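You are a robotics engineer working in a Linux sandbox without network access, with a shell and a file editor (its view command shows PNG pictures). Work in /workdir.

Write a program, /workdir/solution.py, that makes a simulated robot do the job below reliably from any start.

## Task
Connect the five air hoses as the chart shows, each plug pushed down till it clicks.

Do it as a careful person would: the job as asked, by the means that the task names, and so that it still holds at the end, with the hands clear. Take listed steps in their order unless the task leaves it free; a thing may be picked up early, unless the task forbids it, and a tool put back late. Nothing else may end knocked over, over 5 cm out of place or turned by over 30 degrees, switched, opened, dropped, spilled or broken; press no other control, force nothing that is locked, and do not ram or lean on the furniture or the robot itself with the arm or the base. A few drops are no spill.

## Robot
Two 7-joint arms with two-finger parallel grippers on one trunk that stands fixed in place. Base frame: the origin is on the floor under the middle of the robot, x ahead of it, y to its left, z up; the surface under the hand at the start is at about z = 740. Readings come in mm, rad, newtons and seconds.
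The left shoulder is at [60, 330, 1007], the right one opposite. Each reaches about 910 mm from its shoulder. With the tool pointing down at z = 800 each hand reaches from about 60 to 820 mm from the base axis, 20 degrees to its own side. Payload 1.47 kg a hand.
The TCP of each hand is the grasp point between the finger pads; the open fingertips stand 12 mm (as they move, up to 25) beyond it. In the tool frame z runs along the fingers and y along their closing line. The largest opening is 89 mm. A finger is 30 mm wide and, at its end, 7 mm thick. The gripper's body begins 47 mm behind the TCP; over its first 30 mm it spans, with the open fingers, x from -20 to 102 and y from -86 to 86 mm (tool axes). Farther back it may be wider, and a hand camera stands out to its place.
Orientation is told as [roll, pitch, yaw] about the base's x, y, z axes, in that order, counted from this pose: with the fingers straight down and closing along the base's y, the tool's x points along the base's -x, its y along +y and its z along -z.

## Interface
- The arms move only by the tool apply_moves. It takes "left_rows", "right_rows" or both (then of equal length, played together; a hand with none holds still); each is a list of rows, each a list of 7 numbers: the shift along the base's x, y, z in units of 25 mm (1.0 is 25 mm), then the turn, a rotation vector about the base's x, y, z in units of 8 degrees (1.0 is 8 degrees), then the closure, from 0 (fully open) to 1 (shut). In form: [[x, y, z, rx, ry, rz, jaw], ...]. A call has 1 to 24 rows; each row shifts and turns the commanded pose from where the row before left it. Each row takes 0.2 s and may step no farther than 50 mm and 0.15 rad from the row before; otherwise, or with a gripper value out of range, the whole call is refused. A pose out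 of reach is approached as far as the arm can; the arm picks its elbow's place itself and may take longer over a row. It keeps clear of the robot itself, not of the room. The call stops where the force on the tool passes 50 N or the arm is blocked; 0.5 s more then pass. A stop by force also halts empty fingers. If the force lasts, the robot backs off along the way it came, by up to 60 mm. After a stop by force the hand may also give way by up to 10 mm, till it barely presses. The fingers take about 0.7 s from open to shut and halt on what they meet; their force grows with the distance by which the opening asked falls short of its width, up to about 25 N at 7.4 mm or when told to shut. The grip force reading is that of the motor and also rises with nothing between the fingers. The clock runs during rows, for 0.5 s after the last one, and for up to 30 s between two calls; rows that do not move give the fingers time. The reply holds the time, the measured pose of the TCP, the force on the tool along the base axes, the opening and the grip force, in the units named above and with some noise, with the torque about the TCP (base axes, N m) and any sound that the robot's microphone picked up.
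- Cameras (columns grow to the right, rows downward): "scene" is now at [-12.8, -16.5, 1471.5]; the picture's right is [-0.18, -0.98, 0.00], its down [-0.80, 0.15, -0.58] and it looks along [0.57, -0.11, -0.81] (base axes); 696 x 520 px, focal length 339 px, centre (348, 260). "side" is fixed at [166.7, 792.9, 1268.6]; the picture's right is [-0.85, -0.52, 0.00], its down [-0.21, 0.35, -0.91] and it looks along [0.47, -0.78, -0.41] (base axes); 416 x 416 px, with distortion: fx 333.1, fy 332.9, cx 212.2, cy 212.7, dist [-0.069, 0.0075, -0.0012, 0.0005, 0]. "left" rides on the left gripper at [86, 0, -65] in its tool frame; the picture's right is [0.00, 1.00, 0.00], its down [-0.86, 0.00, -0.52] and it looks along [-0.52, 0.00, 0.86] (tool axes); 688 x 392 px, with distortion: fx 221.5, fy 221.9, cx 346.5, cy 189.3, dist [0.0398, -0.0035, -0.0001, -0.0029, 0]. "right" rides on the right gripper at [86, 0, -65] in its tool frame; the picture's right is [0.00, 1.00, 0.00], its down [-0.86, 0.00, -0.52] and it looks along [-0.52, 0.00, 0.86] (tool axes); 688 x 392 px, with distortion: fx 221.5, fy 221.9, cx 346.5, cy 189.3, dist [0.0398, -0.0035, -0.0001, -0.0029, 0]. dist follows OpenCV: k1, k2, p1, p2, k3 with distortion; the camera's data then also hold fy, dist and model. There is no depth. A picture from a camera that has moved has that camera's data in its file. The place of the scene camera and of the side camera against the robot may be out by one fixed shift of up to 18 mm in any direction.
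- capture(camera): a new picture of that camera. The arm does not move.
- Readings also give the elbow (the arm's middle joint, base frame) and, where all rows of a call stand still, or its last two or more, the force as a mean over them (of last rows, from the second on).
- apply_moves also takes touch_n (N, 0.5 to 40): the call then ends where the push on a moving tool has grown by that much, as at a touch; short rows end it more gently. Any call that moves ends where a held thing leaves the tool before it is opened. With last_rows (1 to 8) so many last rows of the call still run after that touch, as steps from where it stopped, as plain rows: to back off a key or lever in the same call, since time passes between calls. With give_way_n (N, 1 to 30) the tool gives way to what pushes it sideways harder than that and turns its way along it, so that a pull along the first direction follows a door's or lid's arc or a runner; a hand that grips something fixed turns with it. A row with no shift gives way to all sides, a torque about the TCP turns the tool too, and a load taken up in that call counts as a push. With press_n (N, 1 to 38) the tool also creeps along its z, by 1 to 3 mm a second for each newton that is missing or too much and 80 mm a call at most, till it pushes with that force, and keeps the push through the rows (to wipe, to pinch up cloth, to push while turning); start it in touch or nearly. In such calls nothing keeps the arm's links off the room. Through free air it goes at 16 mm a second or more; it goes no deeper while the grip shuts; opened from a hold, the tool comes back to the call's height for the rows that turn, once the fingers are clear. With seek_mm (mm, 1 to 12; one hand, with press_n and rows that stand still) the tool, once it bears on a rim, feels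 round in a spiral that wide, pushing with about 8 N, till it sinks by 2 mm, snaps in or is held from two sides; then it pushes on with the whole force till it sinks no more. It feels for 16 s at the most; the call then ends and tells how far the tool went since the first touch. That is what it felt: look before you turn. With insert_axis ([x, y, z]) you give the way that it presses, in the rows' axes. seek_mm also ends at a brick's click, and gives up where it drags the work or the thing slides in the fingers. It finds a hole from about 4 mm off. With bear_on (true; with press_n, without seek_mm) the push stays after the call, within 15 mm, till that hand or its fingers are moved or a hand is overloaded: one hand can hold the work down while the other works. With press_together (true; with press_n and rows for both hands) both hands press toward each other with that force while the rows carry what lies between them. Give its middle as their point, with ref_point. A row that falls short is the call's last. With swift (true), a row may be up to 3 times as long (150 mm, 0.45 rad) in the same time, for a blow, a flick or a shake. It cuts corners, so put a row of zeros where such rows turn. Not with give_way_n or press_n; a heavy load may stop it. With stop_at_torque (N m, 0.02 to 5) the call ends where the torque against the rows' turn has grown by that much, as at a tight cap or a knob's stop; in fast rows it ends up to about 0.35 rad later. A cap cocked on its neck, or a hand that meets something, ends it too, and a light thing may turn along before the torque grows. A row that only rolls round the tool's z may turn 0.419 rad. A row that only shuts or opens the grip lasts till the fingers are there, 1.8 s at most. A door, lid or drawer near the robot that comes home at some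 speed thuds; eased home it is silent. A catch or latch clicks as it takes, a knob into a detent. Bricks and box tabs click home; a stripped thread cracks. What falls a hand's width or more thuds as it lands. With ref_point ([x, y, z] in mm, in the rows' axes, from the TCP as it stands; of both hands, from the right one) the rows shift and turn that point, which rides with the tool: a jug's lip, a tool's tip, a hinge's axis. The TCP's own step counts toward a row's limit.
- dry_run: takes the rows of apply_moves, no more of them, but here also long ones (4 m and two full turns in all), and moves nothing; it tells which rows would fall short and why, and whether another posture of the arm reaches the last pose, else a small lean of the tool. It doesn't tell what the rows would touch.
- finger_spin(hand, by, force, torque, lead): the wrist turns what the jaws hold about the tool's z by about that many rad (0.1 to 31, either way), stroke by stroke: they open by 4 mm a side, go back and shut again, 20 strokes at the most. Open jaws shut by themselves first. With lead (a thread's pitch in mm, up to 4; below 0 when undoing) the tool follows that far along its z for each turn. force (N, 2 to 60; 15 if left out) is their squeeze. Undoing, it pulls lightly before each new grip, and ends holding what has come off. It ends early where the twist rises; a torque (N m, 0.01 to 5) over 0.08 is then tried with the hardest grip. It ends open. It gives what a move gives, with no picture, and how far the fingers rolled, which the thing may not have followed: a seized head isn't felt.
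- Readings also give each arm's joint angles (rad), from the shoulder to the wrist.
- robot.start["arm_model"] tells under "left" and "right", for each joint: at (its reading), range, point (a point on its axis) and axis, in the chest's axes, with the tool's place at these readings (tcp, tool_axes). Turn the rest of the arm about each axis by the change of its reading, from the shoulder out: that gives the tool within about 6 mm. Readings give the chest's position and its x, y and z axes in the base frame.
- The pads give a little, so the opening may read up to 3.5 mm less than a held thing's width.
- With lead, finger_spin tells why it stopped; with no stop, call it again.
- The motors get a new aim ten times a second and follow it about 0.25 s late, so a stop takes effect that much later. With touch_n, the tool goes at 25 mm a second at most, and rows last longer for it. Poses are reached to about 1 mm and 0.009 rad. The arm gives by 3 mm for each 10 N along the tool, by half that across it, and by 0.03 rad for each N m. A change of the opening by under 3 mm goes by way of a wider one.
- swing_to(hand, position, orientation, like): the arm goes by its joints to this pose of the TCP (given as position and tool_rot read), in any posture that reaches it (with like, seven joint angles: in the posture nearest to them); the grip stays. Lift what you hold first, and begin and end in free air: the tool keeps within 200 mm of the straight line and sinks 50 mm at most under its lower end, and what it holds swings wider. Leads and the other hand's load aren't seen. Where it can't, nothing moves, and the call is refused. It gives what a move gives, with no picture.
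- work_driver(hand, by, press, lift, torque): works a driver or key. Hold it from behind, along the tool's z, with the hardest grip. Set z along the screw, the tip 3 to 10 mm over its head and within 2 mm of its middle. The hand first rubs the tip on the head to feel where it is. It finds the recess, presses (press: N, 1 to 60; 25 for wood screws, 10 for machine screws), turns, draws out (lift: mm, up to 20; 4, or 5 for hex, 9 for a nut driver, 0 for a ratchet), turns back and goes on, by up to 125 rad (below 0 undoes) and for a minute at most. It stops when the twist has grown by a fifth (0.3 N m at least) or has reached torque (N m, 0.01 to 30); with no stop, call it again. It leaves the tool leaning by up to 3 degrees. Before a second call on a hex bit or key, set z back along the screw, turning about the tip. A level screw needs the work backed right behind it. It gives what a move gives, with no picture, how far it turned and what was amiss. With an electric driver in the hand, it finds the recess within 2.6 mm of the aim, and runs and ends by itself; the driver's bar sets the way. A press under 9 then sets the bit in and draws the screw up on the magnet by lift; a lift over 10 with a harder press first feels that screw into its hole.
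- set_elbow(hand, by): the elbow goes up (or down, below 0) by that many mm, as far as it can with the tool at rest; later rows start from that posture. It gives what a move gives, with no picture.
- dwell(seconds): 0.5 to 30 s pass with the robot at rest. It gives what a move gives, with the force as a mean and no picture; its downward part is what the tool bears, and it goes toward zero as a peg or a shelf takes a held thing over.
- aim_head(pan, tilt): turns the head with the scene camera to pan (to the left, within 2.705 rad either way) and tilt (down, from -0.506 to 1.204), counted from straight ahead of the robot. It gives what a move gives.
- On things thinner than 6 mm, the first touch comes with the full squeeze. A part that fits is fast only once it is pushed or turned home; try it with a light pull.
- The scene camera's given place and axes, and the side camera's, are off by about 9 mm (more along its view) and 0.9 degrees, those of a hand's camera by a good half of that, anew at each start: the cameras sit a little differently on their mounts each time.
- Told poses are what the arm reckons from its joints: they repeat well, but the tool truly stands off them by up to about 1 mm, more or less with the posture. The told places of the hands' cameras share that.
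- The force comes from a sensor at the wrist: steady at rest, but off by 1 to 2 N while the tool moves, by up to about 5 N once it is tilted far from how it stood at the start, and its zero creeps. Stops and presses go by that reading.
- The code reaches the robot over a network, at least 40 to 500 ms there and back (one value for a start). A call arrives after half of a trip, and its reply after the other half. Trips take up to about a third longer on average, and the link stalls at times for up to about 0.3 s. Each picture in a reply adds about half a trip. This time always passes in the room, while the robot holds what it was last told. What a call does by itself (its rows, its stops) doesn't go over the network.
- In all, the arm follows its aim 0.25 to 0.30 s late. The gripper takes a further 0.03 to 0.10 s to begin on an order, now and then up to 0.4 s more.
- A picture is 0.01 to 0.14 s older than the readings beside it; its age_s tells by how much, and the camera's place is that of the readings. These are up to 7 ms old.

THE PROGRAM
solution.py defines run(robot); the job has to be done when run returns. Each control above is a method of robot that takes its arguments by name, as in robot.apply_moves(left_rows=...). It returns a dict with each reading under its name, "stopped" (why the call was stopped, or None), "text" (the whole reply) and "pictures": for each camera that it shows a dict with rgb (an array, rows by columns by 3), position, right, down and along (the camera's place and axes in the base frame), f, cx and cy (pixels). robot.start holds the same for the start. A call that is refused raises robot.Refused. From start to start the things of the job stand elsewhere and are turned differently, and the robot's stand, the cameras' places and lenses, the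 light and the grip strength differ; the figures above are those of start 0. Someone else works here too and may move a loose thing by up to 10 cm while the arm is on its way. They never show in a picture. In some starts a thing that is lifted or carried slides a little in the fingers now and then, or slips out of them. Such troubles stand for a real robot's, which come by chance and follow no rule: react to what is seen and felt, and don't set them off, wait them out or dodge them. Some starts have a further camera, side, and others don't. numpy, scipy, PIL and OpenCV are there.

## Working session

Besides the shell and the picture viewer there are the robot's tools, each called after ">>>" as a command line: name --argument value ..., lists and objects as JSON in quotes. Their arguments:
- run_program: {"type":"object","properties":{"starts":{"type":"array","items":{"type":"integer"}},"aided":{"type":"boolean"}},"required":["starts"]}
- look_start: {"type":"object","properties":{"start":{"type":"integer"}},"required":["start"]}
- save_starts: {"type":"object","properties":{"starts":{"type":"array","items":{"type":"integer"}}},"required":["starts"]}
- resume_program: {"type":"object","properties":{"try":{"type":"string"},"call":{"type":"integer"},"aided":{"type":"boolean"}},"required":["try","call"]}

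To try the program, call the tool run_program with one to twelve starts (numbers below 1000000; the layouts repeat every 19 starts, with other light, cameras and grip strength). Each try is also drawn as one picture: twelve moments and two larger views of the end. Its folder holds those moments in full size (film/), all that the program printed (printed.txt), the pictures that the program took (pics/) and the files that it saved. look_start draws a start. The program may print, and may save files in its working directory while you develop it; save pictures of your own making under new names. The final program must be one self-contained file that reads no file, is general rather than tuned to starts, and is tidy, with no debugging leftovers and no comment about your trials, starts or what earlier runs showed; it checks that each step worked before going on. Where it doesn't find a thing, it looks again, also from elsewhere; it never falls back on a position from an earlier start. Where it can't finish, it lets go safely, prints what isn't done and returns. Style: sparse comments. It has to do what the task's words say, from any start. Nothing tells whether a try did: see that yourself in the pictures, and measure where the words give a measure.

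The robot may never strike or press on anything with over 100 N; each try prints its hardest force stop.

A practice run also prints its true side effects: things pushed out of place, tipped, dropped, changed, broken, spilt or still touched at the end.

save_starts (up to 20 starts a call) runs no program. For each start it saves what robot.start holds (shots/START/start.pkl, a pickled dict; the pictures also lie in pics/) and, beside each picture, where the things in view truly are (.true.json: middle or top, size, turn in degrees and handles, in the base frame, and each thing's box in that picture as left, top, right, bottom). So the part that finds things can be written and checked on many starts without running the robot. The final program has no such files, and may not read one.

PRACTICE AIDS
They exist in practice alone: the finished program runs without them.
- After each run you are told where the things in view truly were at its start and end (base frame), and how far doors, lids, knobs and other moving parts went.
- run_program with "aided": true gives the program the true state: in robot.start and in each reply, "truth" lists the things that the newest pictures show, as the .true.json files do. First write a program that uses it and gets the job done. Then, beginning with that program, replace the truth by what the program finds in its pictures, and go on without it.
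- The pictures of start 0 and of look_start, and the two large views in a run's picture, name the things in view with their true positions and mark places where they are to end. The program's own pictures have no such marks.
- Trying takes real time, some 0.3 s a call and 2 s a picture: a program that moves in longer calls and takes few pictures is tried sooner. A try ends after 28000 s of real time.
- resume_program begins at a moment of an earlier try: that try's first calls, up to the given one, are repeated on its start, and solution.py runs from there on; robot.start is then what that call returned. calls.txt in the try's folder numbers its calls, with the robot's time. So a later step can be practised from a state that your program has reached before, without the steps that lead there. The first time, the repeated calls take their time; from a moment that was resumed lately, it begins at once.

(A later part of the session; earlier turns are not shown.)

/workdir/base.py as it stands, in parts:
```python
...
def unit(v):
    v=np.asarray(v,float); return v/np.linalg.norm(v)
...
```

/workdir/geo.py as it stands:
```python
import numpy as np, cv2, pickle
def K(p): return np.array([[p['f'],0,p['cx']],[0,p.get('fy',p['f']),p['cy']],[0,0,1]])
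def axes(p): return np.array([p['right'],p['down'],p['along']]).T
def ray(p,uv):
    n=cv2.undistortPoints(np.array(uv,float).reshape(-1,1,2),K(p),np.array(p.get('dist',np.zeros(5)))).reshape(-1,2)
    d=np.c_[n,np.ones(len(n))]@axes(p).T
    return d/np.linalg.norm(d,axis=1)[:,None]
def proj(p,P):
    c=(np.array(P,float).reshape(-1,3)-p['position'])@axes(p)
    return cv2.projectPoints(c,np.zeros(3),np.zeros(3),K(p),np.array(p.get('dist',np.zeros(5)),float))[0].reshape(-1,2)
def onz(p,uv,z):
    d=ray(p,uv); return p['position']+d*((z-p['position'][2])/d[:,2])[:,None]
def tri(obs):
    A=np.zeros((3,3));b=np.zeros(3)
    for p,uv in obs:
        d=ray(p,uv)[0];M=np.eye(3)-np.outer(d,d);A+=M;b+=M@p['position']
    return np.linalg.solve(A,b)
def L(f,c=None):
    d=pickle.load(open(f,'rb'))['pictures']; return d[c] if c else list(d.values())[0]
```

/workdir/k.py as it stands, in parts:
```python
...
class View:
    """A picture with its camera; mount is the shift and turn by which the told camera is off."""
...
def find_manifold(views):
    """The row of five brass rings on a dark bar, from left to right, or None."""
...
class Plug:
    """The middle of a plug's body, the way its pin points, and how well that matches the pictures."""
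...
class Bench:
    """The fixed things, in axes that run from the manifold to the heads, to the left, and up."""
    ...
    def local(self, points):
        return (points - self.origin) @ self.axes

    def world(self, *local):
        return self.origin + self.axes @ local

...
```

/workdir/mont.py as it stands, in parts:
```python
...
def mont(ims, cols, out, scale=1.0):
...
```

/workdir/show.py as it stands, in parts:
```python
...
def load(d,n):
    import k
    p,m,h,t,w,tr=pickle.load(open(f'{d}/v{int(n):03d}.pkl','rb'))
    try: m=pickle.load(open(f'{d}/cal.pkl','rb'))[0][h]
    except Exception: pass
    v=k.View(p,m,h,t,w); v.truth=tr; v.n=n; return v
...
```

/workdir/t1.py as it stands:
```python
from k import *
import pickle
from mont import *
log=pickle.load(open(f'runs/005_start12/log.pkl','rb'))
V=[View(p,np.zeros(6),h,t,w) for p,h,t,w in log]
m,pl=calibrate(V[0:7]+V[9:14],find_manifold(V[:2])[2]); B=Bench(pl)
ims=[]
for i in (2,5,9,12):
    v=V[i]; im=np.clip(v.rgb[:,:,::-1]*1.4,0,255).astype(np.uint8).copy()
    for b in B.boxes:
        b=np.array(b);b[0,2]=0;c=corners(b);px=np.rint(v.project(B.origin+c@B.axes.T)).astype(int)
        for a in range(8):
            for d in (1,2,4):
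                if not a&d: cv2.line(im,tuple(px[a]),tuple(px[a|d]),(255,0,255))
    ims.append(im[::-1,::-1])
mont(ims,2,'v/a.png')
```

```bash
cd /workdir && cat src/g_bench.py src/h_arm.py src/i_plan.py src/j_job.py; cat dbg.py show.py mont.py
```

```text
class Bench:
    """The fixed things, in axes that run from the manifold to the heads, to the left, and up."""

    def __init__(self, sockets):
        self.sockets = sockets
        left = unit((sockets["IN"] - sockets["4"]) * [1, 1, 0])
        self.axes = np.array([np.cross(left, Z), left, Z]).T
        self.origin = np.r_[sockets["2"][:2], TABLE]
        self.front = heading(-self.axes[:, 0])
        self.boxes = [self.box("2", (-35, 15), (-112, 112), 0), self.box("2", (-22, 2), (-135, 135), -27),
                      self.box("blower", (-39, 45), (-39, 92), 0)]
        for head in HEADS:
            self.boxes += [self.box(head, (-23, 102), (-28, 28), 0), self.box(head, (52, 118), (-31, 31), 98)]

    def local(self, points):
        return (points - self.origin) @ self.axes

    def world(self, *local):
        return self.origin + self.axes @ local

    def box(self, socket, deep, wide, above):
        u, v, z = self.local(self.sockets[socket])
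        return (u + deep[0], v + wide[0], -50), (u + deep[1], v + wide[1], z + above)

    def distance(self, points):
        return box_distance(self.local(np.reshape(points, (-1, 3))), np.array(self.boxes))

    def clearance(self, p, R):
        return self.distance(p + HAND_SKIN @ R.T).min()
class Arm:
    """One arm's moves and readings; both arms share the latest reply through state."""

    def __init__(self, robot, hand, state):
        self.robot, self.hand, self.state = robot, hand, state
        self.side = SIDE[hand]
        self.model = Kinematics(robot.start, hand)
        self.mount = np.zeros(6)
        self.jaw = 0.0

    def reading(self, name):
        return np.array(self.state[f"{self.hand}_{name}"], float)

    @property
    def p(self):
        return self.reading("position")

    @property
    def R(self):
        return Rotation.from_euler("xyz", self.reading("tool_rot")).as_matrix() @ DOWN

    @property
    def q(self):
        return self.reading("joint angles")

    @property
    def width(self):
        return float(self.reading("grip_width"))

    def note(self, reply):
        self.state.update(reply)
        return reply

    def is_at(self, p, R, mm=4.0):
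        return norm(self.p - p) < mm and norm(between(self.R, R)) < 0.012 * mm

    def rows(self, poses, step, twist):
        rows, (p0, R0) = [], (self.p, self.R)
        for p, R in poses:
            shift, rotation = p - p0, between(R0, R)
            n = int(max(1, np.ceil(norm(shift) / step), np.ceil(norm(rotation) / twist)))
            rows += [[*(shift / n / 25).tolist(), *(np.degrees(rotation) / n / 8).tolist(), self.jaw]] * n
            p0, R0 = p, R
        return rows

    def still(self, n=1):
        return [[0, 0, 0, 0, 0, 0, self.jaw]] * n

    def play(self, rows, **options):
        for i in range(0, len(rows), 24):
            reply = self.note(self.robot.apply_moves(**{self.hand + "_rows": rows[i:i + 24]}, **options))
            if reply["stopped"]:
                break
        return reply

    def move(self, *poses, step=35.0, twist=0.14, settle=0, **options):
        return self.play(self.rows(poses, step, twist) + self.still(settle), **options)

    def set_opening(self, width):
        self.jaw = float(np.clip(1 - width / 89, 0, 1))

    def grip(self, width):
        self.set_opening(width)
        self.play(self.still())

    def swing(self, p, R, q):
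        orientation = Rotation.from_matrix(R @ DOWN.T).as_euler("xyz")
        return self.note(self.robot.swing_to(hand=self.hand, position=p.tolist(),
                                             orientation=orientation.tolist(), like=q.tolist()))

    def can_follow(self, poses):
        rows = self.rows(poses, 2000, 3.2)
        try:
            return "fall short" not in self.robot.dry_run(**{self.hand + "_rows": rows})["text"]
        except self.robot.Refused:
            return False

    def go(self, p, R, q=None):
        """Bring the empty hand to a pose in free air, in the posture q if one is given."""
        if q is None and self.can_follow([(p, R)]):
            self.move((p, R), step=45, settle=1)
            if self.is_at(p, R):
                return True
        for posture in sorted(self.model.postures(p, R), key=lambda c: norm(c - self.q)) if q is None else [q]:
            try:
                self.swing(p, R, posture)
            except self.robot.Refused:
                continue
            if self.is_at(p, R):
                return True
        return False

    def look(self):
        picture = self.robot.capture(camera=self.hand)["pictures"][self.hand]
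        return View(picture, self.mount, self.hand, (self.p, self.R), self.width)


CAMERA = np.array([86.0, 0.0, -65.0])


def viewpoint(target, R, distance, slant=22.0):
    """The pose from which the hand's camera sees target, slant degrees off the fingers' direction."""
    return target - R @ (CAMERA + distance * turn(Y, -slant) @ Z), R
SLANT = 33.0
REACH = 245.0


def plug_frame(way, dip):
    """Columns: the pin's direction, the level line across it, and the third one, upward."""
    return turn(Z, way) @ turn(Y, dip)


IN_HAND = turn(Y, SLANT) @ np.array([Z, -Y, X]).T


class Grasp:
    """A hold on the back of a plug by the fingertips' corner, which leaves its front free."""

    def __init__(self, plug):
        self.plug = plug
        self.way, self.dip = heading(plug.axis), np.degrees(np.arcsin(-plug.axis[2]))
        room = (plug.middle - 8 * plug.axis)[2] - TABLE - 0.8
        depth = np.clip(room / max(np.cos(np.radians(self.dip)), 0.1), 6, 12)
        corner = np.array([-15, 0, 25.2]) @ IN_HAND
        self.middle = IN_HAND @ (corner + [7.5, 0, depth])
        self.pick = self.pose(plug.middle, self.way, self.dip)

    def pose(self, middle, way, dip):
        R = plug_frame(way, dip) @ IN_HAND.T
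        return middle - R @ self.middle, R

    def path(self, keys):
        """Poses through (middle, way, dip) keys, from the pick on."""
        keys = np.array([(*self.plug.middle, self.way, self.dip)] + [(*m, w, d) for m, w, d in keys])
        poses = []
        for a, b in zip(keys, keys[1:]):
            n = int(np.ceil(max(norm((b - a)[:3]) / 80, norm((b - a)[3:]) / 25, 1)))
            poses += [self.pose(k[:3], *k[3:]) for k in np.linspace(a, b, n + 1)[1:]]
        return poses


def trail(tail, track):
    """Where a hose's loose end is dragged by the held one, and how far it is pushed instead."""
    tail, pushed = tail * [1, 1, 0], 0.0
    for a, b in zip(track, track[1:]):
        for held in np.linspace(a, b, 12) * [1, 1, 0]:
            gap = norm(tail - held)
            pushed += max(0, REACH - 35 - gap)
            tail = held + unit(tail - held) * np.clip(gap, REACH - 35, REACH)
    return tail + (TABLE + 10) * Z, pushed


def crowding(points, p, R, margin):
    if not len(points):
        return 0.0
    return np.maximum(margin - box_distance((points - p) @ R, HAND), 0).max()
STEPS=[("yellow","yellow",165,230,"4",190),("green","green",235,178,"1",150),("blue","blue",205,145,"3",170),("red","red",140,195,"2",180),("white","blower",165,230,"IN",180)]
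class Job:
    def __init__(self, robot):
        self.robot = robot
        state = dict(robot.start)
        self.arms = [Arm(robot, hand, state) for hand in SIDE]
        self.bench = None
        self.active = None

    def park(self, arm):
        if not arm.go(np.array([380, 470 * arm.side, 1040.0]), attitude(90 * arm.side, 0)):
            raise Trouble(f"the {arm.hand} arm could not be moved aside")

    def use(self, arm):
        if self.active not in (None, arm):
            self.park(self.active)
        self.active = arm

    def view_of(self, arm, target, yaw, pitch, distance, slant=22.0, lowest=TABLE + 170):
        """A picture of target from about that side, or from the nearest attitude in reach."""
        self.use(arm)
        arm.set_opening(89)
        for less in (0, 10, 20, 30, 45):
            p, R = viewpoint(target, attitude(yaw, pitch - less), distance, slant)
            p[2] = max(p[2], lowest)
            if arm.model.postures(p, R) and arm.go(p, R):
                break
        return arm.look()

    def survey(self):
        views = []
        for arm in sorted(self.arms, key=lambda a: a.side * a.p[1]):
            p, R = np.array([480, 200 * arm.side, 1020]), attitude(0, -5)
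            arm.go(p, R, arm.model.postures(p, R)[0])
            views.append(arm.look())
        row = find_manifold(views)
        middle = row[2]
        self.active = self.arms[0]
        wide = []
        for arm in self.arms[::-1]:
            s = arm.side
            for aside, yaw, pitch, distance in ((110, 0, -25, 215), (30, -20, 0, 235), (100, 30, 10, 235),
                                                (70, 85, 35, 235), (20, 90, -15, 240)):
                views.append(self.view_of(arm, middle + [25, s * aside, 0], s * yaw, pitch, distance))
            for aside in (70, 280):
                wide.append(self.view_of(arm, middle + [-150, s * aside, -30], 0, 12, 290, 17))
        mounts, sockets = calibrate(views + wide, middle)
        for arm in self.arms:
            arm.mount = mounts[arm.hand]
        self.bench = Bench(sockets)
        self.wide = wide

    def loose(self, views, colour, middle, half_x, half_y):
        grid = level_grid(middle, half_x, half_y, TABLE + 5, 3.0).reshape(-1, 3)
        seen = np.max([merged(views, c, grid) for c in COLOURS if c != colour], 0) > 0.6
        points = grid[seen]
        return points[self.bench.distance(points) > 4]

    def start_of(self, arm, grasp, poses):
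        p, R = grasp.pick
        for q in arm.model.postures(p, R):
            if arm.model.follow(poses, q) is None:
                continue
            for back in (0, 50, 100):
                high = p + back * unit((arm.model.shoulder - p) * [1, 1, 0]) + 200 * Z
                q_high = arm.model.follow([((p + high) / 2, R), (high, R)], q)
                if q_high is not None:
                    return high, R, q_high
        return None

    def carry_keys(self, grasp, socket, lean, via):
        lean = grasp.way + wrap(lean - grasp.way)
        start = grasp.plug.middle
        return [(start + 65 * Z, grasp.way, grasp.dip + 15), (via, lean, 90), (socket + 45 * Z, lean, 90)]

    def take(self, arm, colour, plug, start):
        self.use(arm)
        arm.set_opening(60)
        if not arm.go(*start):
            raise Trouble("the hand did not get over the plug")
        p, R = Grasp(plug).pick
        side = R[:, 1] * np.sign(R[:, 1] @ (arm.model.shoulder - p))
        views = []
        arm.move((p + 75 * Z + 85 * side - 25 * plug.axis, R), settle=1)
        views.append(arm.look())
        arm.move((p + 45 * Z - 10 * plug.axis, R), settle=1)
        views.append(arm.look())
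        plug = fit_plug(views, colour, plug)
        if plug.match < 0.8:
            raise Trouble("the plug is no longer where it was seen")
        grasp = Grasp(plug)
        p, R = grasp.pick
        arm.set_opening(GAPE)
        arm.move((p + 25 * Z, R), (p + 14 * Z, R), step=12)
        arm.move((p, R), step=4, touch_n=3)
        arm.grip(0)
        if abs(arm.width - 15.6) > 1.5:
            raise Trouble("the fingers did not close on the plug")
        grasp.middle = (plug.middle - arm.p) @ arm.R * [1, 0, 1]
        arm.look()
        return grasp

    def push_in(self, arm, grasp, socket, lean):
        def depth():
            return socket[2] - (arm.p + arm.R @ (grasp.middle + 25 * IN_HAND[:, 0]))[2]
        arm.look()
        arm.move(grasp.pose(socket + 29 * Z, lean, 90), step=8)
        arm.move(grasp.pose(socket + 17 * Z, lean, 90), step=2, touch_n=3)
        if depth() > 2.5:
            reply = arm.move((arm.p - (13 - depth() + 5) * Z, arm.R), step=2, touch_n=22)
        else:
            reply = arm.play(arm.still(3), press_n=20, seek_mm=4, insert_axis=[0, 0, -1])
        LOG('depth',depth(),reply.get('heard'))
        arm.move((arm.p, arm.R))
        arm.grip(GAPE)
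        p, R = arm.p, arm.R
        out = p + 45 * bearing(lean) + 25 * Z
        arm.move((out, R), (out + 60 * bearing(lean) + 140 * Z, R), step=25)

    def connect(self, colour, first, lean, tail_way, second, lean2):
        bench = self.bench
        S1, S2 = bench.sockets[first], bench.sockets[second]
        middle = bench.world(-140, 0, 0)
        ends = find_plugs(self.wide, colour, middle, 180, 500)
        points = self.loose(self.wide, colour, middle, 180, 500)
        options = []
        for plug, other in (ends, ends[::-1]):
            grasp = Grasp(plug)
            base = 5 * crowding(points, *grasp.pick, 4) + 20 * max(0, 3 - bench.clearance(*grasp.pick))
            for out, way in itertools.product((110, 170, 230, 290), range(-45, 46, 15)):
                via = S1 + out * bearing(tail_way + way) + 60 * Z
                if bench.local(via)[0] > -70:
                    continue
                tail, pushed = trail(other.middle, [plug.middle, via, S1])
                cost = base + abs(wrap(heading(tail - S1) - tail_way)) + pushed / 4 + out / 50 + abs(way) / 10
                options.append((cost, grasp, via, tail, base, pushed))
        for cost, grasp, via, tail, base, pushed in sorted(options, key=lambda o: o[0]):
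            poses = grasp.path(self.carry_keys(grasp, S1, lean, via))
            starts = [(a, self.start_of(a, grasp, poses)) for a in sorted(self.arms, key=lambda a: -a.side * (S1[1] + grasp.pick[0][1] - 200 * grasp.plug.axis[1]))]
            starts = [s for s in starts if s[1]]
            if starts:
                break
        else:
            raise Trouble("no way")
        arm, start = starts[0]
        LOG('PLAN', colour, arm.hand, cost, base, pushed, grasp.plug.middle, via, tail)
        grasp = self.take(arm, colour, grasp.plug, start)
        arm.move(*grasp.path(self.carry_keys(grasp, S1, lean, via)), step=28)
        self.push_in(arm, grasp, S1, lean)
        views = [self.view_of(arm, tail + [0, d * arm.side, 0], 0, 5, 280, 17, TABLE + 230) for d in (-60, 90)]
        plug = find_plugs(views, colour, tail, 150, 200, lambda p: norm(p - S1) > 50, 1)[0]
        LOG('TAIL', plug.middle, plug.axis, plug.match)
        grasp = Grasp(plug)
        via = S2 + 90 * bearing(lean2) + 60 * Z
        poses = grasp.path(self.carry_keys(grasp, S2, lean2, via))
        starts = [(a, self.start_of(a, grasp, poses)) for a in sorted(self.arms, key=lambda a: a is not arm)]
        arm, start = [s for s in starts if s[1]][0]
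        grasp = self.take(arm, colour, plug, start)
        arm.move(*grasp.path(self.carry_keys(grasp, S2, lean2, via)), step=25)
        self.push_in(arm, grasp, S2, lean2)
        self.wide = [self.view_of(a, bench.world(-150, a.side * d, 0), 0, 8, 320, 17, TABLE + 230)
                     for a in sorted(self.arms, key=lambda a: a is not arm) for d in (70, 280)]
        self.view_of(self.active, bench.world(30, 0, 90), 0, -40, 300)

    def run(self):
        self.survey()
        for step in STEPS:
            self.connect(*step)


def run(robot):
    Job(robot).run()


# ---- debugging appendix ----
import pickle, time, traceback
np.set_printoptions(precision=1, suppress=True, linewidth=250)
_f = open('log.txt', 'w'); _n = [0]; _truth=[None]; _t0=time.time()
def _s(x):
    if isinstance(x, (float, np.floating)): return f'{x:.2f}'
    if isinstance(x, np.ndarray): return str(np.round(x, 2 if abs(x).max(initial=0) < 7 else 1).tolist()).replace(' ', '')
    return str(x)
def LOG(*a): print(*map(_s, a), file=_f, flush=True)
def _things(r):
    t = r.get('truth')
    return [(x['name'][0], x['centre'], x.get('tilt')) for x in t or [] if 'plug' in x['name']]
class _Proxy:
    def __init__(s, r): s.r = r; s.start = r.start; s.Refused = r.Refused
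    def __getattr__(s, name):
        fn = getattr(s.r, name)
        def call(**kw):
            try: r = fn(**kw)
            except s.r.Refused as e:
                LOG('  REFUSED', name, e); raise
            _n[0] += 1
            h = kw.get('hand') or ('left' if 'left_rows' in kw else 'right')
            if name == 'capture': _truth[0]=_things(r)
            elif name == 'dry_run':
                if 'short' in r['text']: LOG(' ', _n[0], 'dry', r['text'][:200])
            else:
                o = {k: v for k, v in kw.items() if k in ('touch_n', 'press_n', 'seek_mm')}
                LOG(' ', _n[0], name[:5], h[0], r['clock'], *(np.array(r[f'{h}_{k}']) for k in ('position', 'tool_rot', 'wrist_force', 'joint angles')), 'w', r[h + '_grip_width'], o or '', 'HEARD ' + str(r['heard']) if r.get('heard') else '', (r['stopped'] or '')[11:90])
            return r
        return call
_look = Arm.look
def look(self):
    v = _look(self)
    pickle.dump((dict(rgb=v.rgb.astype(np.uint8), f=v.focal[0], fy=v.focal[1], cx=v.centre[0], cy=v.centre[1], dist=v.dist, position=v.told, right=v.told_axes[:, 0], down=v.told_axes[:, 1], along=v.told_axes[:, 2]), self.mount, v.hand, v.tool, v.width, _truth[0]), open(f'v{_n[0]:03d}.pkl', 'wb'))
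    near = [t for t in _truth[0] if norm(t[1] - self.p) < 45]
    LOG(' ', _n[0], 'LOOK', self.hand, *[(t, 'inhand', _s((t[1] - self.p) @ self.R - 3 * IN_HAND[:, 0])) for t in near]); v.n = _n[0]
    return v
Arm.look = look
def _wrap(cls, name, show=lambda r: ''):
    fn = getattr(cls, name)
    def w(self, *a, **k):
        LOG('>', name, *[x for x in a if isinstance(x, str)])
        try: r = fn(self, *a, **k)
        except Trouble as e:
            LOG('! TROUBLE', name, e); raise
        if show(r): LOG('<', name, *show(r))
        return r
    setattr(cls, name, w)
_wrap(Job, 'take', lambda g: (g.plug.middle + 3 * g.plug.axis, g.way, g.dip, g.plug.match, 'inhand', g.middle))
for _m in ('survey', 'connect', 'push_in'): _wrap(Job, _m)
_cal = calibrate
def calibrate(*a):
    r = _cal(*a); pickle.dump(r, open('cal.pkl', 'wb')); LOG('CAL', r[1]['2'], *r[0].values()); return r
_run = run
def run(robot):
    try: _run(_Proxy(robot))
    except Exception:
        LOG(traceback.format_exc()); print(traceback.format_exc()[-300:])
    LOG('END real', time.time()-_t0, 'cpu', time.process_time())
import sys,glob,pickle
from mont import *
def RUN(n): return sorted(glob.glob(f'runs/{n}'))[-1]
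def load(d,n):
    import k
    p,m,h,t,w,tr=pickle.load(open(f'{d}/v{int(n):03d}.pkl','rb'))
    try: m=pickle.load(open(f'{d}/cal.pkl','rb'))[0][h]
    except Exception: pass
    v=k.View(p,m,h,t,w); v.truth=tr; v.n=n; return v
def img(v,gain=1.0):
    i=np.clip(v.rgb*gain,0,255).astype(np.uint8)[::-1,::-1,::-1].copy(); cv2.putText(i,str(v.n),(5,385),0,0.7,(255,0,255),2); return i
if __name__=='__main__':
    d=RUN(sys.argv[1]); mont([img(load(d,n),1.15) for n in sys.argv[4:]],int(sys.argv[2]),'v/a.png',float(sys.argv[3]))
import sys, cv2, numpy as np
def mont(ims, cols, out, scale=1.0):
    ims=[cv2.imread(i) if isinstance(i,str) else i for i in ims]
    ims=[cv2.resize(i,None,fx=scale,fy=scale,interpolation=cv2.INTER_CUBIC if scale>1 else cv2.INTER_AREA) for i in ims]
    h=max(i.shape[0] for i in ims); w=max(i.shape[1] for i in ims)
    rows=(len(ims)+cols-1)//cols
    M=np.zeros((rows*h,cols*w,3),np.uint8)
    for k,i in enumerate(ims):
        if i.ndim==2: i=cv2.cvtColor(i,cv2.COLOR_GRAY2BGR)
        M[k//cols*h:k//cols*h+i.shape[0],k%cols*w:k%cols*w+i.shape[1]]=i
    cv2.imwrite(out,M)
if __name__=='__main__':
    mont(sys.argv[4:],int(sys.argv[2]),sys.argv[1],float(sys.argv[3]))
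```

```bash
cd /workdir && ls runs/006_start16 | head -100 | tr '\n' ' '; ls runs; nproc; free -g; grep -v "^  " runs/006_start16/log.txt | cut -c1-200 | head -80
```

```text
cal.pkl calls.txt film film.png log.txt pics printed.txt solution.py v002.pkl v004.pkl v009.pkl v012.pkl v015.pkl v018.pkl v019.pkl v022.pkl v025.pkl v030.pkl v033.pkl v036.pkl v039.pkl v040.pkl v043.pkl v046.pkl v051.pkl v053.pkl v057.pkl v060.pkl v069.pkl v072.pkl v075.pkl v077.pkl v081.pkl v083.pkl v092.pkl v095.pkl v100.pkl v103.pkl v106.pkl v111.pkl v113.pkl v117.pkl v119.pkl v128.pkl v131.pkl v134.pkl v136.pkl v140.pkl v142.pkl v151.pkl v154.pkl v159.pkl v162.pkl v165.pkl v170.pkl v172.pkl v176.pkl v178.pkl v187.pkl v190.pkl v193.pkl v195.pkl v199.pkl v201.pkl v210.pkl v213.pkl v218.pkl v221.pkl v224.pkl v227.pkl v229.pkl v233.pkl v236.pkl v245.pkl v248.pkl v251.pkl v253.pkl v257.pkl v259.pkl v268.pkl v271.pkl v276.pkl v279.pkl v282.pkl v287.pkl v289.pkl v293.pkl v295.pkl v304.pkl v307.pkl v310.pkl v312.pkl v316.pkl v318.pkl v327.pkl v330.pkl v335.pkl v338.pkl v341.pkl 002_start0
003_start0
004_start0
005_start12
005_start13
005_start18
005_start9
006_start16
2
               total        used        free      shared  buff/cache   available
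Mem:               3           0           3           0           0           3
Swap:              0           0           0
> survey
CAL [627.6,0.0,771.3] [-1.55,1.87,0.27,0.0,0.0,-0.0] [-1.8,3.1,-10.1,-0.0,-0.0,-0.0]
> connect yellow yellow 4
PLAN yellow right 91.27 30.78 190.23 [466.6,200.7,748.6] [465.8,-25.0,825.0] [525.2,-181.7,750.0]
> take yellow
< take [467.8,204.7,748.5] 92.58 3.35 0.99 inhand [-4.2,0.0,26.9]
> push_in
depth 7.57 None
TAIL [514.5,-138.8,756.7] [-0.73,-0.4,-0.56] 0.98
> take yellow
< take [512.4,-139.0,754.4] -151.54 31.67 0.99 inhand [-1.4,-0.0,24.2]
> push_in
depth 10.24 snap
> connect green green 1
PLAN green right 106.76 0.00 205.04 [611.3,-379.4,747.7] [544.9,-180.2,825.0] [560.8,66.0,750.0]
> take green
< take [610.4,-384.0,747.5] -80.18 -0.21 0.97 inhand [-5.0,0.0,28.4]
> push_in
depth 7.79 None
TAIL [536.4,-63.4,749.7] [-0.57,0.8,-0.16] 0.95
> take green
< take [534.6,-60.1,748.2] 125.17 1.41 0.96 inhand [-5.5,0.0,27.7]
> push_in
depth 8.35 None
> connect blue blue 3
PLAN blue right 10.91 0.00 0.00 [421.1,-7.2,748.6] [468.6,-235.5,825.0] [499.0,-48.8,750.0]
> take blue
< take [420.4,-11.5,747.7] -94.68 -0.06 0.99 inhand [-5.1,-0.0,28.3]
> push_in
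depth 7.30 None
TAIL [547.8,-33.1,757.1] [-0.63,0.52,-0.57] 0.99
> take blue
< take [546.5,-31.5,755.6] 140.31 35.61 1.00 inhand [-0.9,0.0,25.1]
> push_in
depth 13.26 snap
> connect red red 2
PLAN red left 134.07 0.00 346.52 [519.1,-345.5,747.9] [530.5,46.4,825.1] [480.5,209.4,750.0]
> take red
< take [519.7,-348.3,747.7] -87.87 -0.03 0.99 inhand [-5.4,0.0,28.2]
> push_in
depth 11.21 snap
TAIL [524.1,22.2,761.0] [-0.59,0.28,-0.76] 0.99
> take red
< take [522.3,23.5,758.4] 154.15 48.04 0.99 inhand [-0.6,0.0,25.3]
> push_in
depth 7.97 None
> connect white blower IN
PLAN white left 47.35 0.00 122.29 [549.6,361.8,747.6] [554.9,204.1,859.2] [542.3,1.4,750.0]
> take white
< take [549.6,365.9,748.6] 88.86 -3.35 0.96 inhand [-4.8,-0.0,28.1]
> push_in
depth 14.22 snap
TAIL [563.4,40.0,761.7] [-0.54,-0.39,-0.75] 0.97
> take white
< take [562.6,38.9,758.1] -144.15 46.60 0.98 inhand [-0.6,-0.0,24.8]
> push_in
depth 7.89 None
END real 962.66 cpu 23.88
```

```bash
cd /workdir && ls shots/0 shots/0/pics; python3 - <<'P'
import json,glob
f=sorted(glob.glob('shots/0/pics/*scene*.true.json'))
print(f)
t=json.load(open(f[0]))
for x in (t if isinstance(t,list) else t.get('things',t)): print(str(x)[:260])
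P
```

```text
shots/0:
pics
start.pkl

shots/0/pics:
000_left.json
000_left.png
000_left.true.json
000_right.json
000_right.png
000_right.true.json
000_scene.json
000_scene.png
000_scene.true.json
000_side.json
000_side.png
000_side.true.json
['shots/0/pics/000_scene.true.json']
{'name': 'white air hose', 'centre': [556.0, 119.0, 744.0], 'corners': [[551.0, -15.0, 748.0], [560.0, 253.0, 748.0], [560.0, 253.0, 748.0], [551.0, -15.0, 748.0]], 'top_z': 748.0, 'box': [204, 245, 307, 259]}
{'name': 'white hose plug', 'centre': [561.0, 274.0, 748.0], 'size': [16.0, 16.0, 45.0], 'yaw': 178.0, 'tilt': 90, 'foot_top_z': [740.0, 756.0], 'box': [186, 255, 204, 263]}
{'name': 'white hose plug', 'centre': [551.0, -37.0, 748.0], 'size': [16.0, 16.0, 45.0], 'yaw': 178.0, 'tilt': 90, 'foot_top_z': [740.0, 756.0], 'box': [307, 242, 324, 248]}
{'name': 'green air hose', 'centre': [578.0, -290.0, 744.0], 'corners': [[587.0, -423.0, 748.0], [568.0, -156.0, 748.0], [568.0, -156.0, 748.0], [587.0, -423.0, 748.0]], 'top_z': 748.0, 'box': [359, 215, 449, 235]}
{'name': 'green hose plug', 'centre': [566.0, -135.0, 748.0], 'size': [16.0, 16.0, 45.0], 'yaw': -176.0, 'tilt': 90, 'foot_top_z': [740.0, 756.0], 'box': [342, 231, 359, 239]}
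{'name': 'green hose plug', 'centre': [589.0, -445.0, 748.0], 'size': [16.0, 16.0, 45.0], 'yaw': -176.0, 'tilt': 90, 'foot_top_z': [740.0, 756.0], 'box': [448, 211, 464, 218]}
{'name': 'red air hose', 'centre': [512.0, -330.0, 744.0], 'corners': [[510.0, -464.0, 748.0], [513.0, -196.0, 748.0], [513.0, -196.0, 748.0], [510.0, -464.0, 748.0]], 'top_z': 748.0, 'box': [378, 233, 473, 248]}
{'name': 'red hose plug', 'centre': [513.0, -175.0, 748.0], 'size': [16.0, 16.0, 45.0], 'yaw': 180.0, 'tilt': 90, 'foot_top_z': [740.0, 756.0], 'box': [360, 245, 378, 252]}
{'name': 'red hose plug', 'centre': [510.0, -486.0, 748.0], 'size': [16.0, 16.0, 45.0], 'yaw': 180.0, 'tilt': 90, 'foot_top_z': [740.0, 756.0], 'box': [473, 230, 489, 236]}
{'name': 'blue air hose', 'centre': [426.0, 40.0, 744.0], 'corners': [[470.0, 167.0, 748.0], [470.0, 167.0, 748.0], [382.0, -86.0, 748.0], [382.0, -86.0, 748.0]], 'top_z': 748.0, 'box': [237, 281, 345, 298]}
{'name': 'blue hose plug', 'centre': [477.0, 187.0, 748.0], 'size': [16.0, 16.0, 45.0], 'yaw': 161.0, 'tilt': 90, 'foot_top_z': [740.0, 756.0], 'box': [220, 278, 237, 285]}
{'name': 'blue hose plug', 'centre': [375.0, -107.0, 748.0], 'size': [16.0, 16.0, 45.0], 'yaw': 161.0, 'tilt': 90, 'foot_top_z': [740.0, 756.0], 'box': [344, 294, 363, 301]}
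{'name': 'yellow air hose', 'centre': [463.0, -207.0, 744.0], 'corners': [[470.0, -341.0, 748.0], [456.0, -73.0, 748.0], [456.0, -73.0, 748.0], [470.0, -341.0, 748.0]], 'top_z': 748.0, 'box': [335, 251, 435, 273]}
{'name': 'yellow hose plug', 'centre': [454.0, -52.0, 748.0], 'size': [16.0, 16.0, 45.0], 'yaw': -176.0, 'tilt': 90, 'foot_top_z': [740.0, 756.0], 'box': [317, 270, 335, 278]}
{'name': 'yellow hose plug', 'centre': [472.0, -362.0, 748.0], 'size': [16.0, 16.0, 45.0], 'yaw': -176.0, 'tilt': 90, 'foot_top_z': [740.0, 756.0], 'box': [434, 247, 451, 254]}
```

View /workdir/runs/006_start16/film.png

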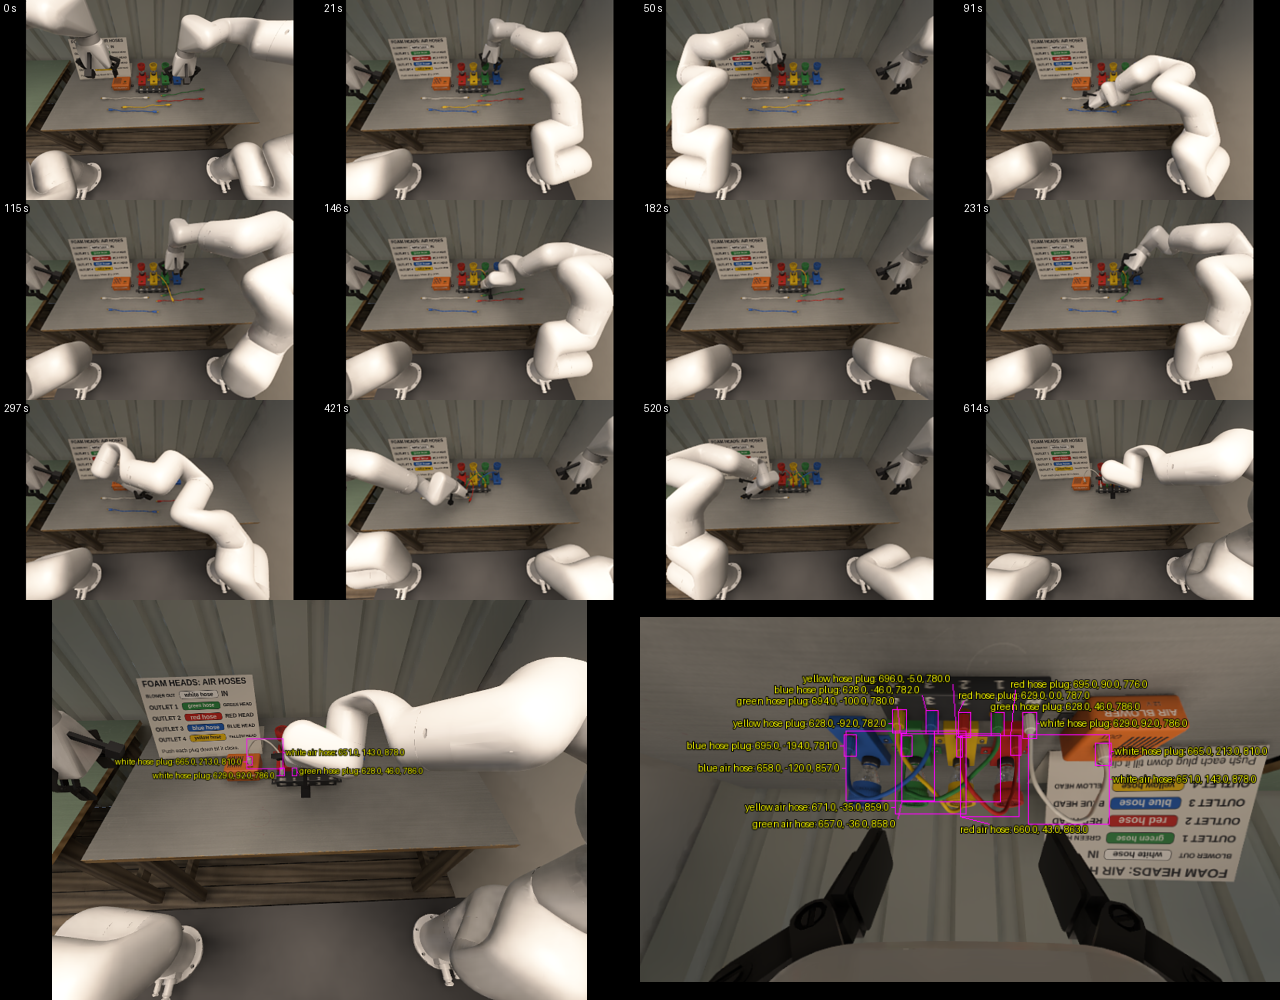

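```bash
cd /workdir && python3 show.py '006*' 2 1.0 341 282 57 60 316 318
```

```text
(no output)
```

View /workdir/v/a.png

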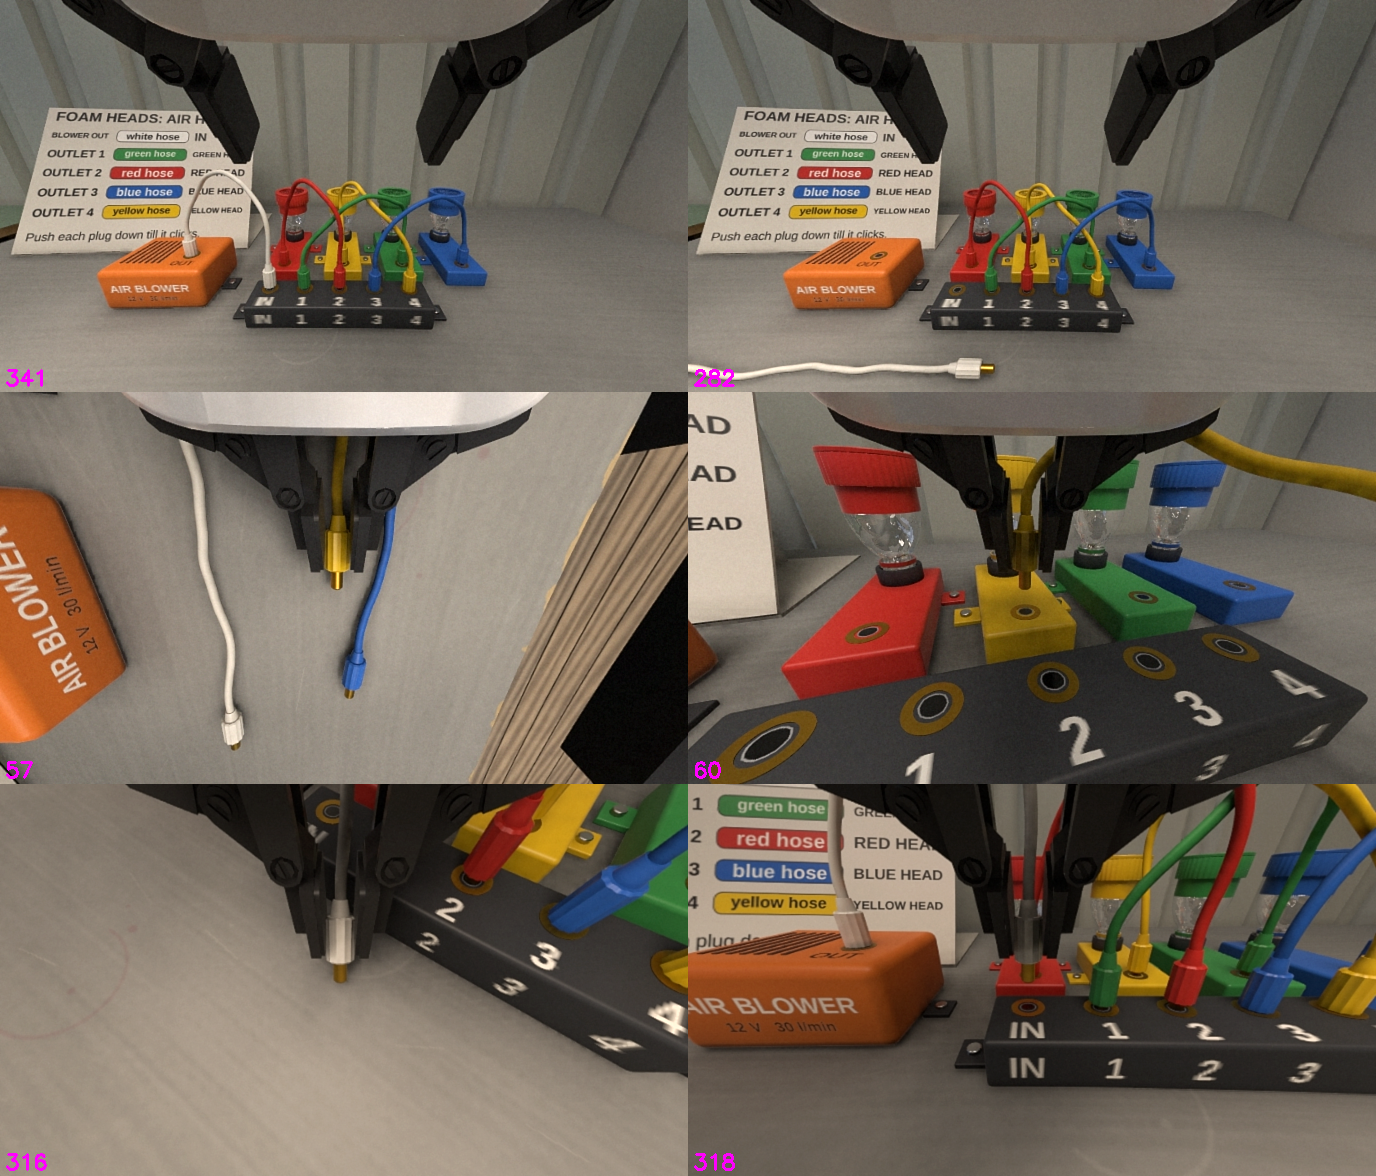

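```bash
cd /workdir && awk '/> push_in/{c=7} c>0{print; c--}' runs/006_start16/log.txt | sed -E 's/\] \[[-0-9.,]+\] (\[[-0-9.,]+\]) \[[-0-9.,]+\]/] F\1/' | cut -c1-210 | head -50; sed -n 58,68p runs/006_start16/calls.txt | cut -c1-200;  sed -n 84,88p runs/006_start16/calls.txt | cut -c1-400
```

```text
> push_in
  60 LOOK right (('y', [696.0, -5.0, 807.0], 4), 'inhand', '[-4.4,0.5,26.1]')
  61 apply r 101.20 [677.0,-0.0,815.0] F[-0.3,0.7,-0.4] w 15.90   
  62 apply r 103.70 [677.7,-1.3,807.1] F[0.7,0.9,-0.7] w 15.90 {'touch_n': 3}  row 7 (right hand): the force on the tool changed by as much as was asked; the 
  63 apply r 106.30 [678.7,-0.6,802.5] F[-4.8,-3.2,12.4] w 15.90 {'touch_n': 22}  
depth 7.57 None
  64 apply r 107.50 [678.7,-0.6,802.4] F[-4.6,-3.0,12.0] w 15.90   
> push_in
  83 LOOK right (('y', [629.0, -92.0, 812.0], 6), 'inhand', '[-1.5,-0.2,25.4]')
  84 apply r 140.00 [613.4,-94.9,819.7] F[0.3,0.5,-0.3] w 15.60   
  85 apply r 141.50 [613.1,-95.1,818.2] F[0.4,0.4,0.0] w 15.60 {'touch_n': 3}  row 3 (right hand): the force on the tool changed by as much as was asked; the 
  86 apply r 146.10 [612.6,-95.3,804.7] F[0.2,0.6,0.1] w 15.60 {'press_n': 20, 'seek_mm': 4} HEARD snap row 3 (right hand): it sank and bears again, or is held from two sides; the com
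depth 10.24 snap
  87 apply r 147.40 [612.6,-95.3,804.7] F[-0.6,0.5,-0.6] w 15.60   
> push_in
  119 LOOK right (('g', [694.0, -100.0, 807.0], 0), 'inhand', '[-5.4,0.6,27.9]')
  120 apply r 206.80 [684.2,-116.7,815.6] F[1.1,-0.4,0.2] w 15.90   
  121 apply r 209.20 [684.2,-117.0,808.2] F[2.7,-0.2,0.0] w 15.90 {'touch_n': 3}  row 7 (right hand): the force on the tool changed by as much as was asked; the 
  122 apply r 211.80 [685.1,-115.1,803.0] F[-1.6,-1.4,12.5] w 15.90 {'touch_n': 22}  
depth 7.79 None
  123 apply r 213.00 [685.1,-115.1,802.9] F[-1.7,-1.3,12.4] w 15.90   
> push_in
  142 LOOK right (('g', [627.0, 46.0, 814.0], 4), 'inhand', '[-5.5,-0.6,26.6]')
  143 apply r 249.90 [609.5,55.7,820.7] F[-0.7,1.1,-0.5] w 15.90   
  144 apply r 252.40 [611.0,56.4,812.1] F[0.3,1.2,-0.7] w 15.90 {'touch_n': 3}  row 7 (right hand): the force on the tool changed by as much as was asked; the 
  145 apply r 254.80 [611.2,56.2,808.1] F[-3.1,-0.6,10.4] w 15.90 {'touch_n': 22}  
depth 8.35 None
  146 apply r 256.10 [611.2,56.2,808.0] F[-3.1,-0.6,10.4] w 15.90   
> push_in
  178 LOOK right (('b', [695.0, -196.0, 807.0], 1), 'inhand', '[-5.4,0.6,27.5]')
  179 apply r 316.60 [677.1,-203.6,815.5] F[0.8,0.1,0.5] w 15.90   
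  180 apply r 318.90 [677.6,-203.9,808.2] F[1.2,-0.2,0.1] w 15.90 {'touch_n': 3}  row 6 (right hand): the force on the tool changed by as much as was asked; the 
  181 apply r 321.50 [679.7,-202.9,803.4] F[-2.7,0.1,11.8] w 15.90 {'touch_n': 22}  
depth 7.30 None
  182 apply r 322.80 [680.0,-202.8,803.2] F[-1.6,-0.4,11.7] w 15.90   
> push_in
  201 LOOK right (('b', [628.0, -46.0, 814.0], 2), 'inhand', '[-1.1,0.7,23.4]')
  202 apply r 359.20 [612.7,-43.0,821.9] F[0.0,0.6,-0.3] w 15.60   
  203 apply r 361.10 [612.7,-43.1,817.1] F[-0.4,0.6,0.0] w 15.60 {'touch_n': 3}  row 4 (right hand): the force on the tool changed by as much as was asked; the 
  204 apply r 367.70 [613.6,-44.6,803.1] F[0.3,0.8,-0.8] w 15.60 {'press_n': 20, 'seek_mm': 4} HEARD snap row 3 (right hand): it sank and bears again, or is held from two sides; the com
depth 13.26 snap
  205 apply r 369.00 [613.6,-44.6,803.1] F[-0.2,0.6,0.0] w 15.60   
> push_in
  236 LOOK left (('r', [696.0, 90.0, 807.0], 1), 'inhand', '[-6.5,1.1,28.8]')
  237 apply l 425.50 [679.1,103.0,815.3] F[0.0,-0.5,-0.6] w 15.90   
  238 apply l 427.20 [679.9,102.9,811.8] F[-0.6,-0.5,0.2] w 15.90 {'touch_n': 3}  row 4 (left hand): the force on the tool changed by as much as was asked; the c
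  239 apply l 432.10 [678.1,104.3,795.9] F[-0.3,-0.7,-0.1] w 15.90 {'press_n': 20, 'seek_mm': 4} HEARD snap row 3 (left hand): it sank and bears again, or is held from two sides; the comm
depth 11.21 snap
  240 apply l 433.30 [678.1,104.3,795.9] F[-0.4,-0.1,-0.2] w 15.90   
> push_in
58 97.5 s apply_moves
59 99.1 s apply_moves
60 99.6 s capture
61 101.2 s apply_moves
62 103.7 s apply_moves
63 106.3 s apply_moves
64 107.5 s apply_moves
65 109.3 s apply_moves
66 112.5 s apply_moves
67 112.9 s dry_run
68 115.4 s apply_moves
84 140.0 s apply_moves
85 141.5 s apply_moves
86 146.1 s apply_moves
87 147.4 s apply_moves
88 148.8 s apply_moves
```

```bash
cd /workdir && cat > lay.py <<'P'
import json,glob,pickle,numpy as np,cv2
def truth(n):
    T={}
    for f in sorted(glob.glob(f'shots/{n}/pics/*.true.json')):
        t=json.load(open(f))
        for x in (t if isinstance(t,list) else t.get('things',t)): T[(x['name'],tuple(x.get('centre',x.get('top',[0]))))]=x
    return list(T.values())
BGR=dict(red=(0,0,230),green=(0,170,0),blue=(240,90,0),yellow=(0,210,230),white=(255,255,255))
def layout(n):
    import k
    T=truth(n)
    m=[x for x in T if 'manifold' in x['name']]
    ends={}
    for c in BGR:
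        P=[np.array(x['centre']) for x in T if x['name']==c+' hose plug']
        ends[c]=[k.Plug(a-3*k.unit(a-b),a-b,1.0) for a,b in (P,P[::-1])] if len(P)==2 else None
    return T,ends
if __name__=='__main__':
    print([ (x['name'],x.get('centre')) for x in truth(0) if 'hose' not in x['name']])
P
python3 lay.py; grep -n "FX\|F *=" t1.py base.py geo.py probe.py | head
```

```text
[]
probe.py:14:    row=find_manifold(views); F=row[2]
```

```bash
cd /workdir && cat > t2.py <<'P'
import k,pickle,numpy as np
from lay import *
Fs={}
for n in range(19):
    s=pickle.load(open(f'shots/{n}/start.pkl','rb'))
    vs=[k.View(s['pictures'][h],np.zeros(6)) for h in ('left','right')]
    r=k.find_manifold(vs)
    F=None if r is None else r[2]
    print(n,None if F is None else F.round(), end='; ')
    if F is not None: Fs[n]=np.array([round((F[0]-28)/50)*50+28, round(F[1]/50)*50,773.])
pickle.dump(Fs,open('Fs.pkl','wb')); print(Fs)
P
python3 t2.py
```

```text
0 [ 620. -102.  773.]; 1 [578.  45. 773.]; 2 [680.  66. 773.]; 3 [620. -51. 773.]; 4 [626.  99. 773.]; 5 [581.  -3. 773.]; 6 [623. -96. 773.]; 7 [665. -60. 773.]; 8 [674.  57. 773.]; 9 [674. 102. 773.]; 10 [686. -54. 773.]; 11 [569.  99. 773.]; 12 [587. -60. 773.]; 13 [620.  -9. 773.]; 14 [578. -51. 773.]; 15 [620.  96. 773.]; 16 [623.  -3. 773.]; 17 [686.  48. 773.]; 18 [662. -96. 773.]; {0: array([ 628., -100.,  773.]), 1: array([578.,  50., 773.]), 2: array([678.,  50., 773.]), 3: array([628., -50., 773.]), 4: array([628., 100., 773.]), 5: array([578.,   0., 773.]), 6: array([ 628., -100.,  773.]), 7: array([678., -50., 773.]), 8: array([678.,  50., 773.]), 9: array([678., 100., 773.]), 10: array([678., -50., 773.]), 11: array([578., 100., 773.]), 12: array([578., -50., 773.]), 13: array([628.,   0., 773.]), 14: array([578.,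 -50., 773.]), 15: array([628., 100., 773.]), 16: array([628.,   0., 773.]), 17: array([678.,  50., 773.]), 18: array([ 678., -100.,  773.])}
```

```bash
cd /workdir && cat >> lay.py <<'P'
def sockets(n):
    F=pickle.load(open('Fs.pkl','rb'))[n]
    S={o:F+[0,46*(2-i),0] for i,o in enumerate(["IN","1","2","3","4"])}
    for c,v in dict(red=90,yellow=-5,green=-100,blue=-195).items(): S[c]=F+[67,v,-6]
    S['blower']=F+[37,213,28]
    return S
def canvas(n,bench,sc=0.36):
    im=np.full((int(480*sc),int(1060*sc),3),110,np.uint8)
    def px(p):
        u,v,_=bench.local(np.array(p,float)); return (int((530-v)*sc),int((140-u)*sc))
    for lo,hi in bench.boxes: cv2.rectangle(im,px(bench.world(*lo)),px(bench.world(*hi)),(40,40,40),-1)
    cv2.putText(im,f'{n} F{bench.origin[0]:.0f},{bench.origin[1]:.0f}',(2,12),0,0.42,(255,255,0),1)
    return im,px
P
cat > t3.py <<'P'
import k
from lay import *
from mont import *
ims=[]
for n in range(19):
    b=k.Bench(sockets(n)); T,E=layout(n)
    im,px=canvas(n,b)
    for c,e in E.items():
        if e is None: print(n,c); continue
        cv2.line(im,px(e[0].middle),px(e[1].middle),BGR[c],2)
        for p in e: cv2.line(im,px(p.middle-8*p.axis),px(p.middle+18*p.axis),BGR[c],5)
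    im[:,-1]=0; im[-1]=0
    ims.append(im)
mont(ims,4,'v/a.png')
P
python3 t3.py
```

```text
(no output)
```

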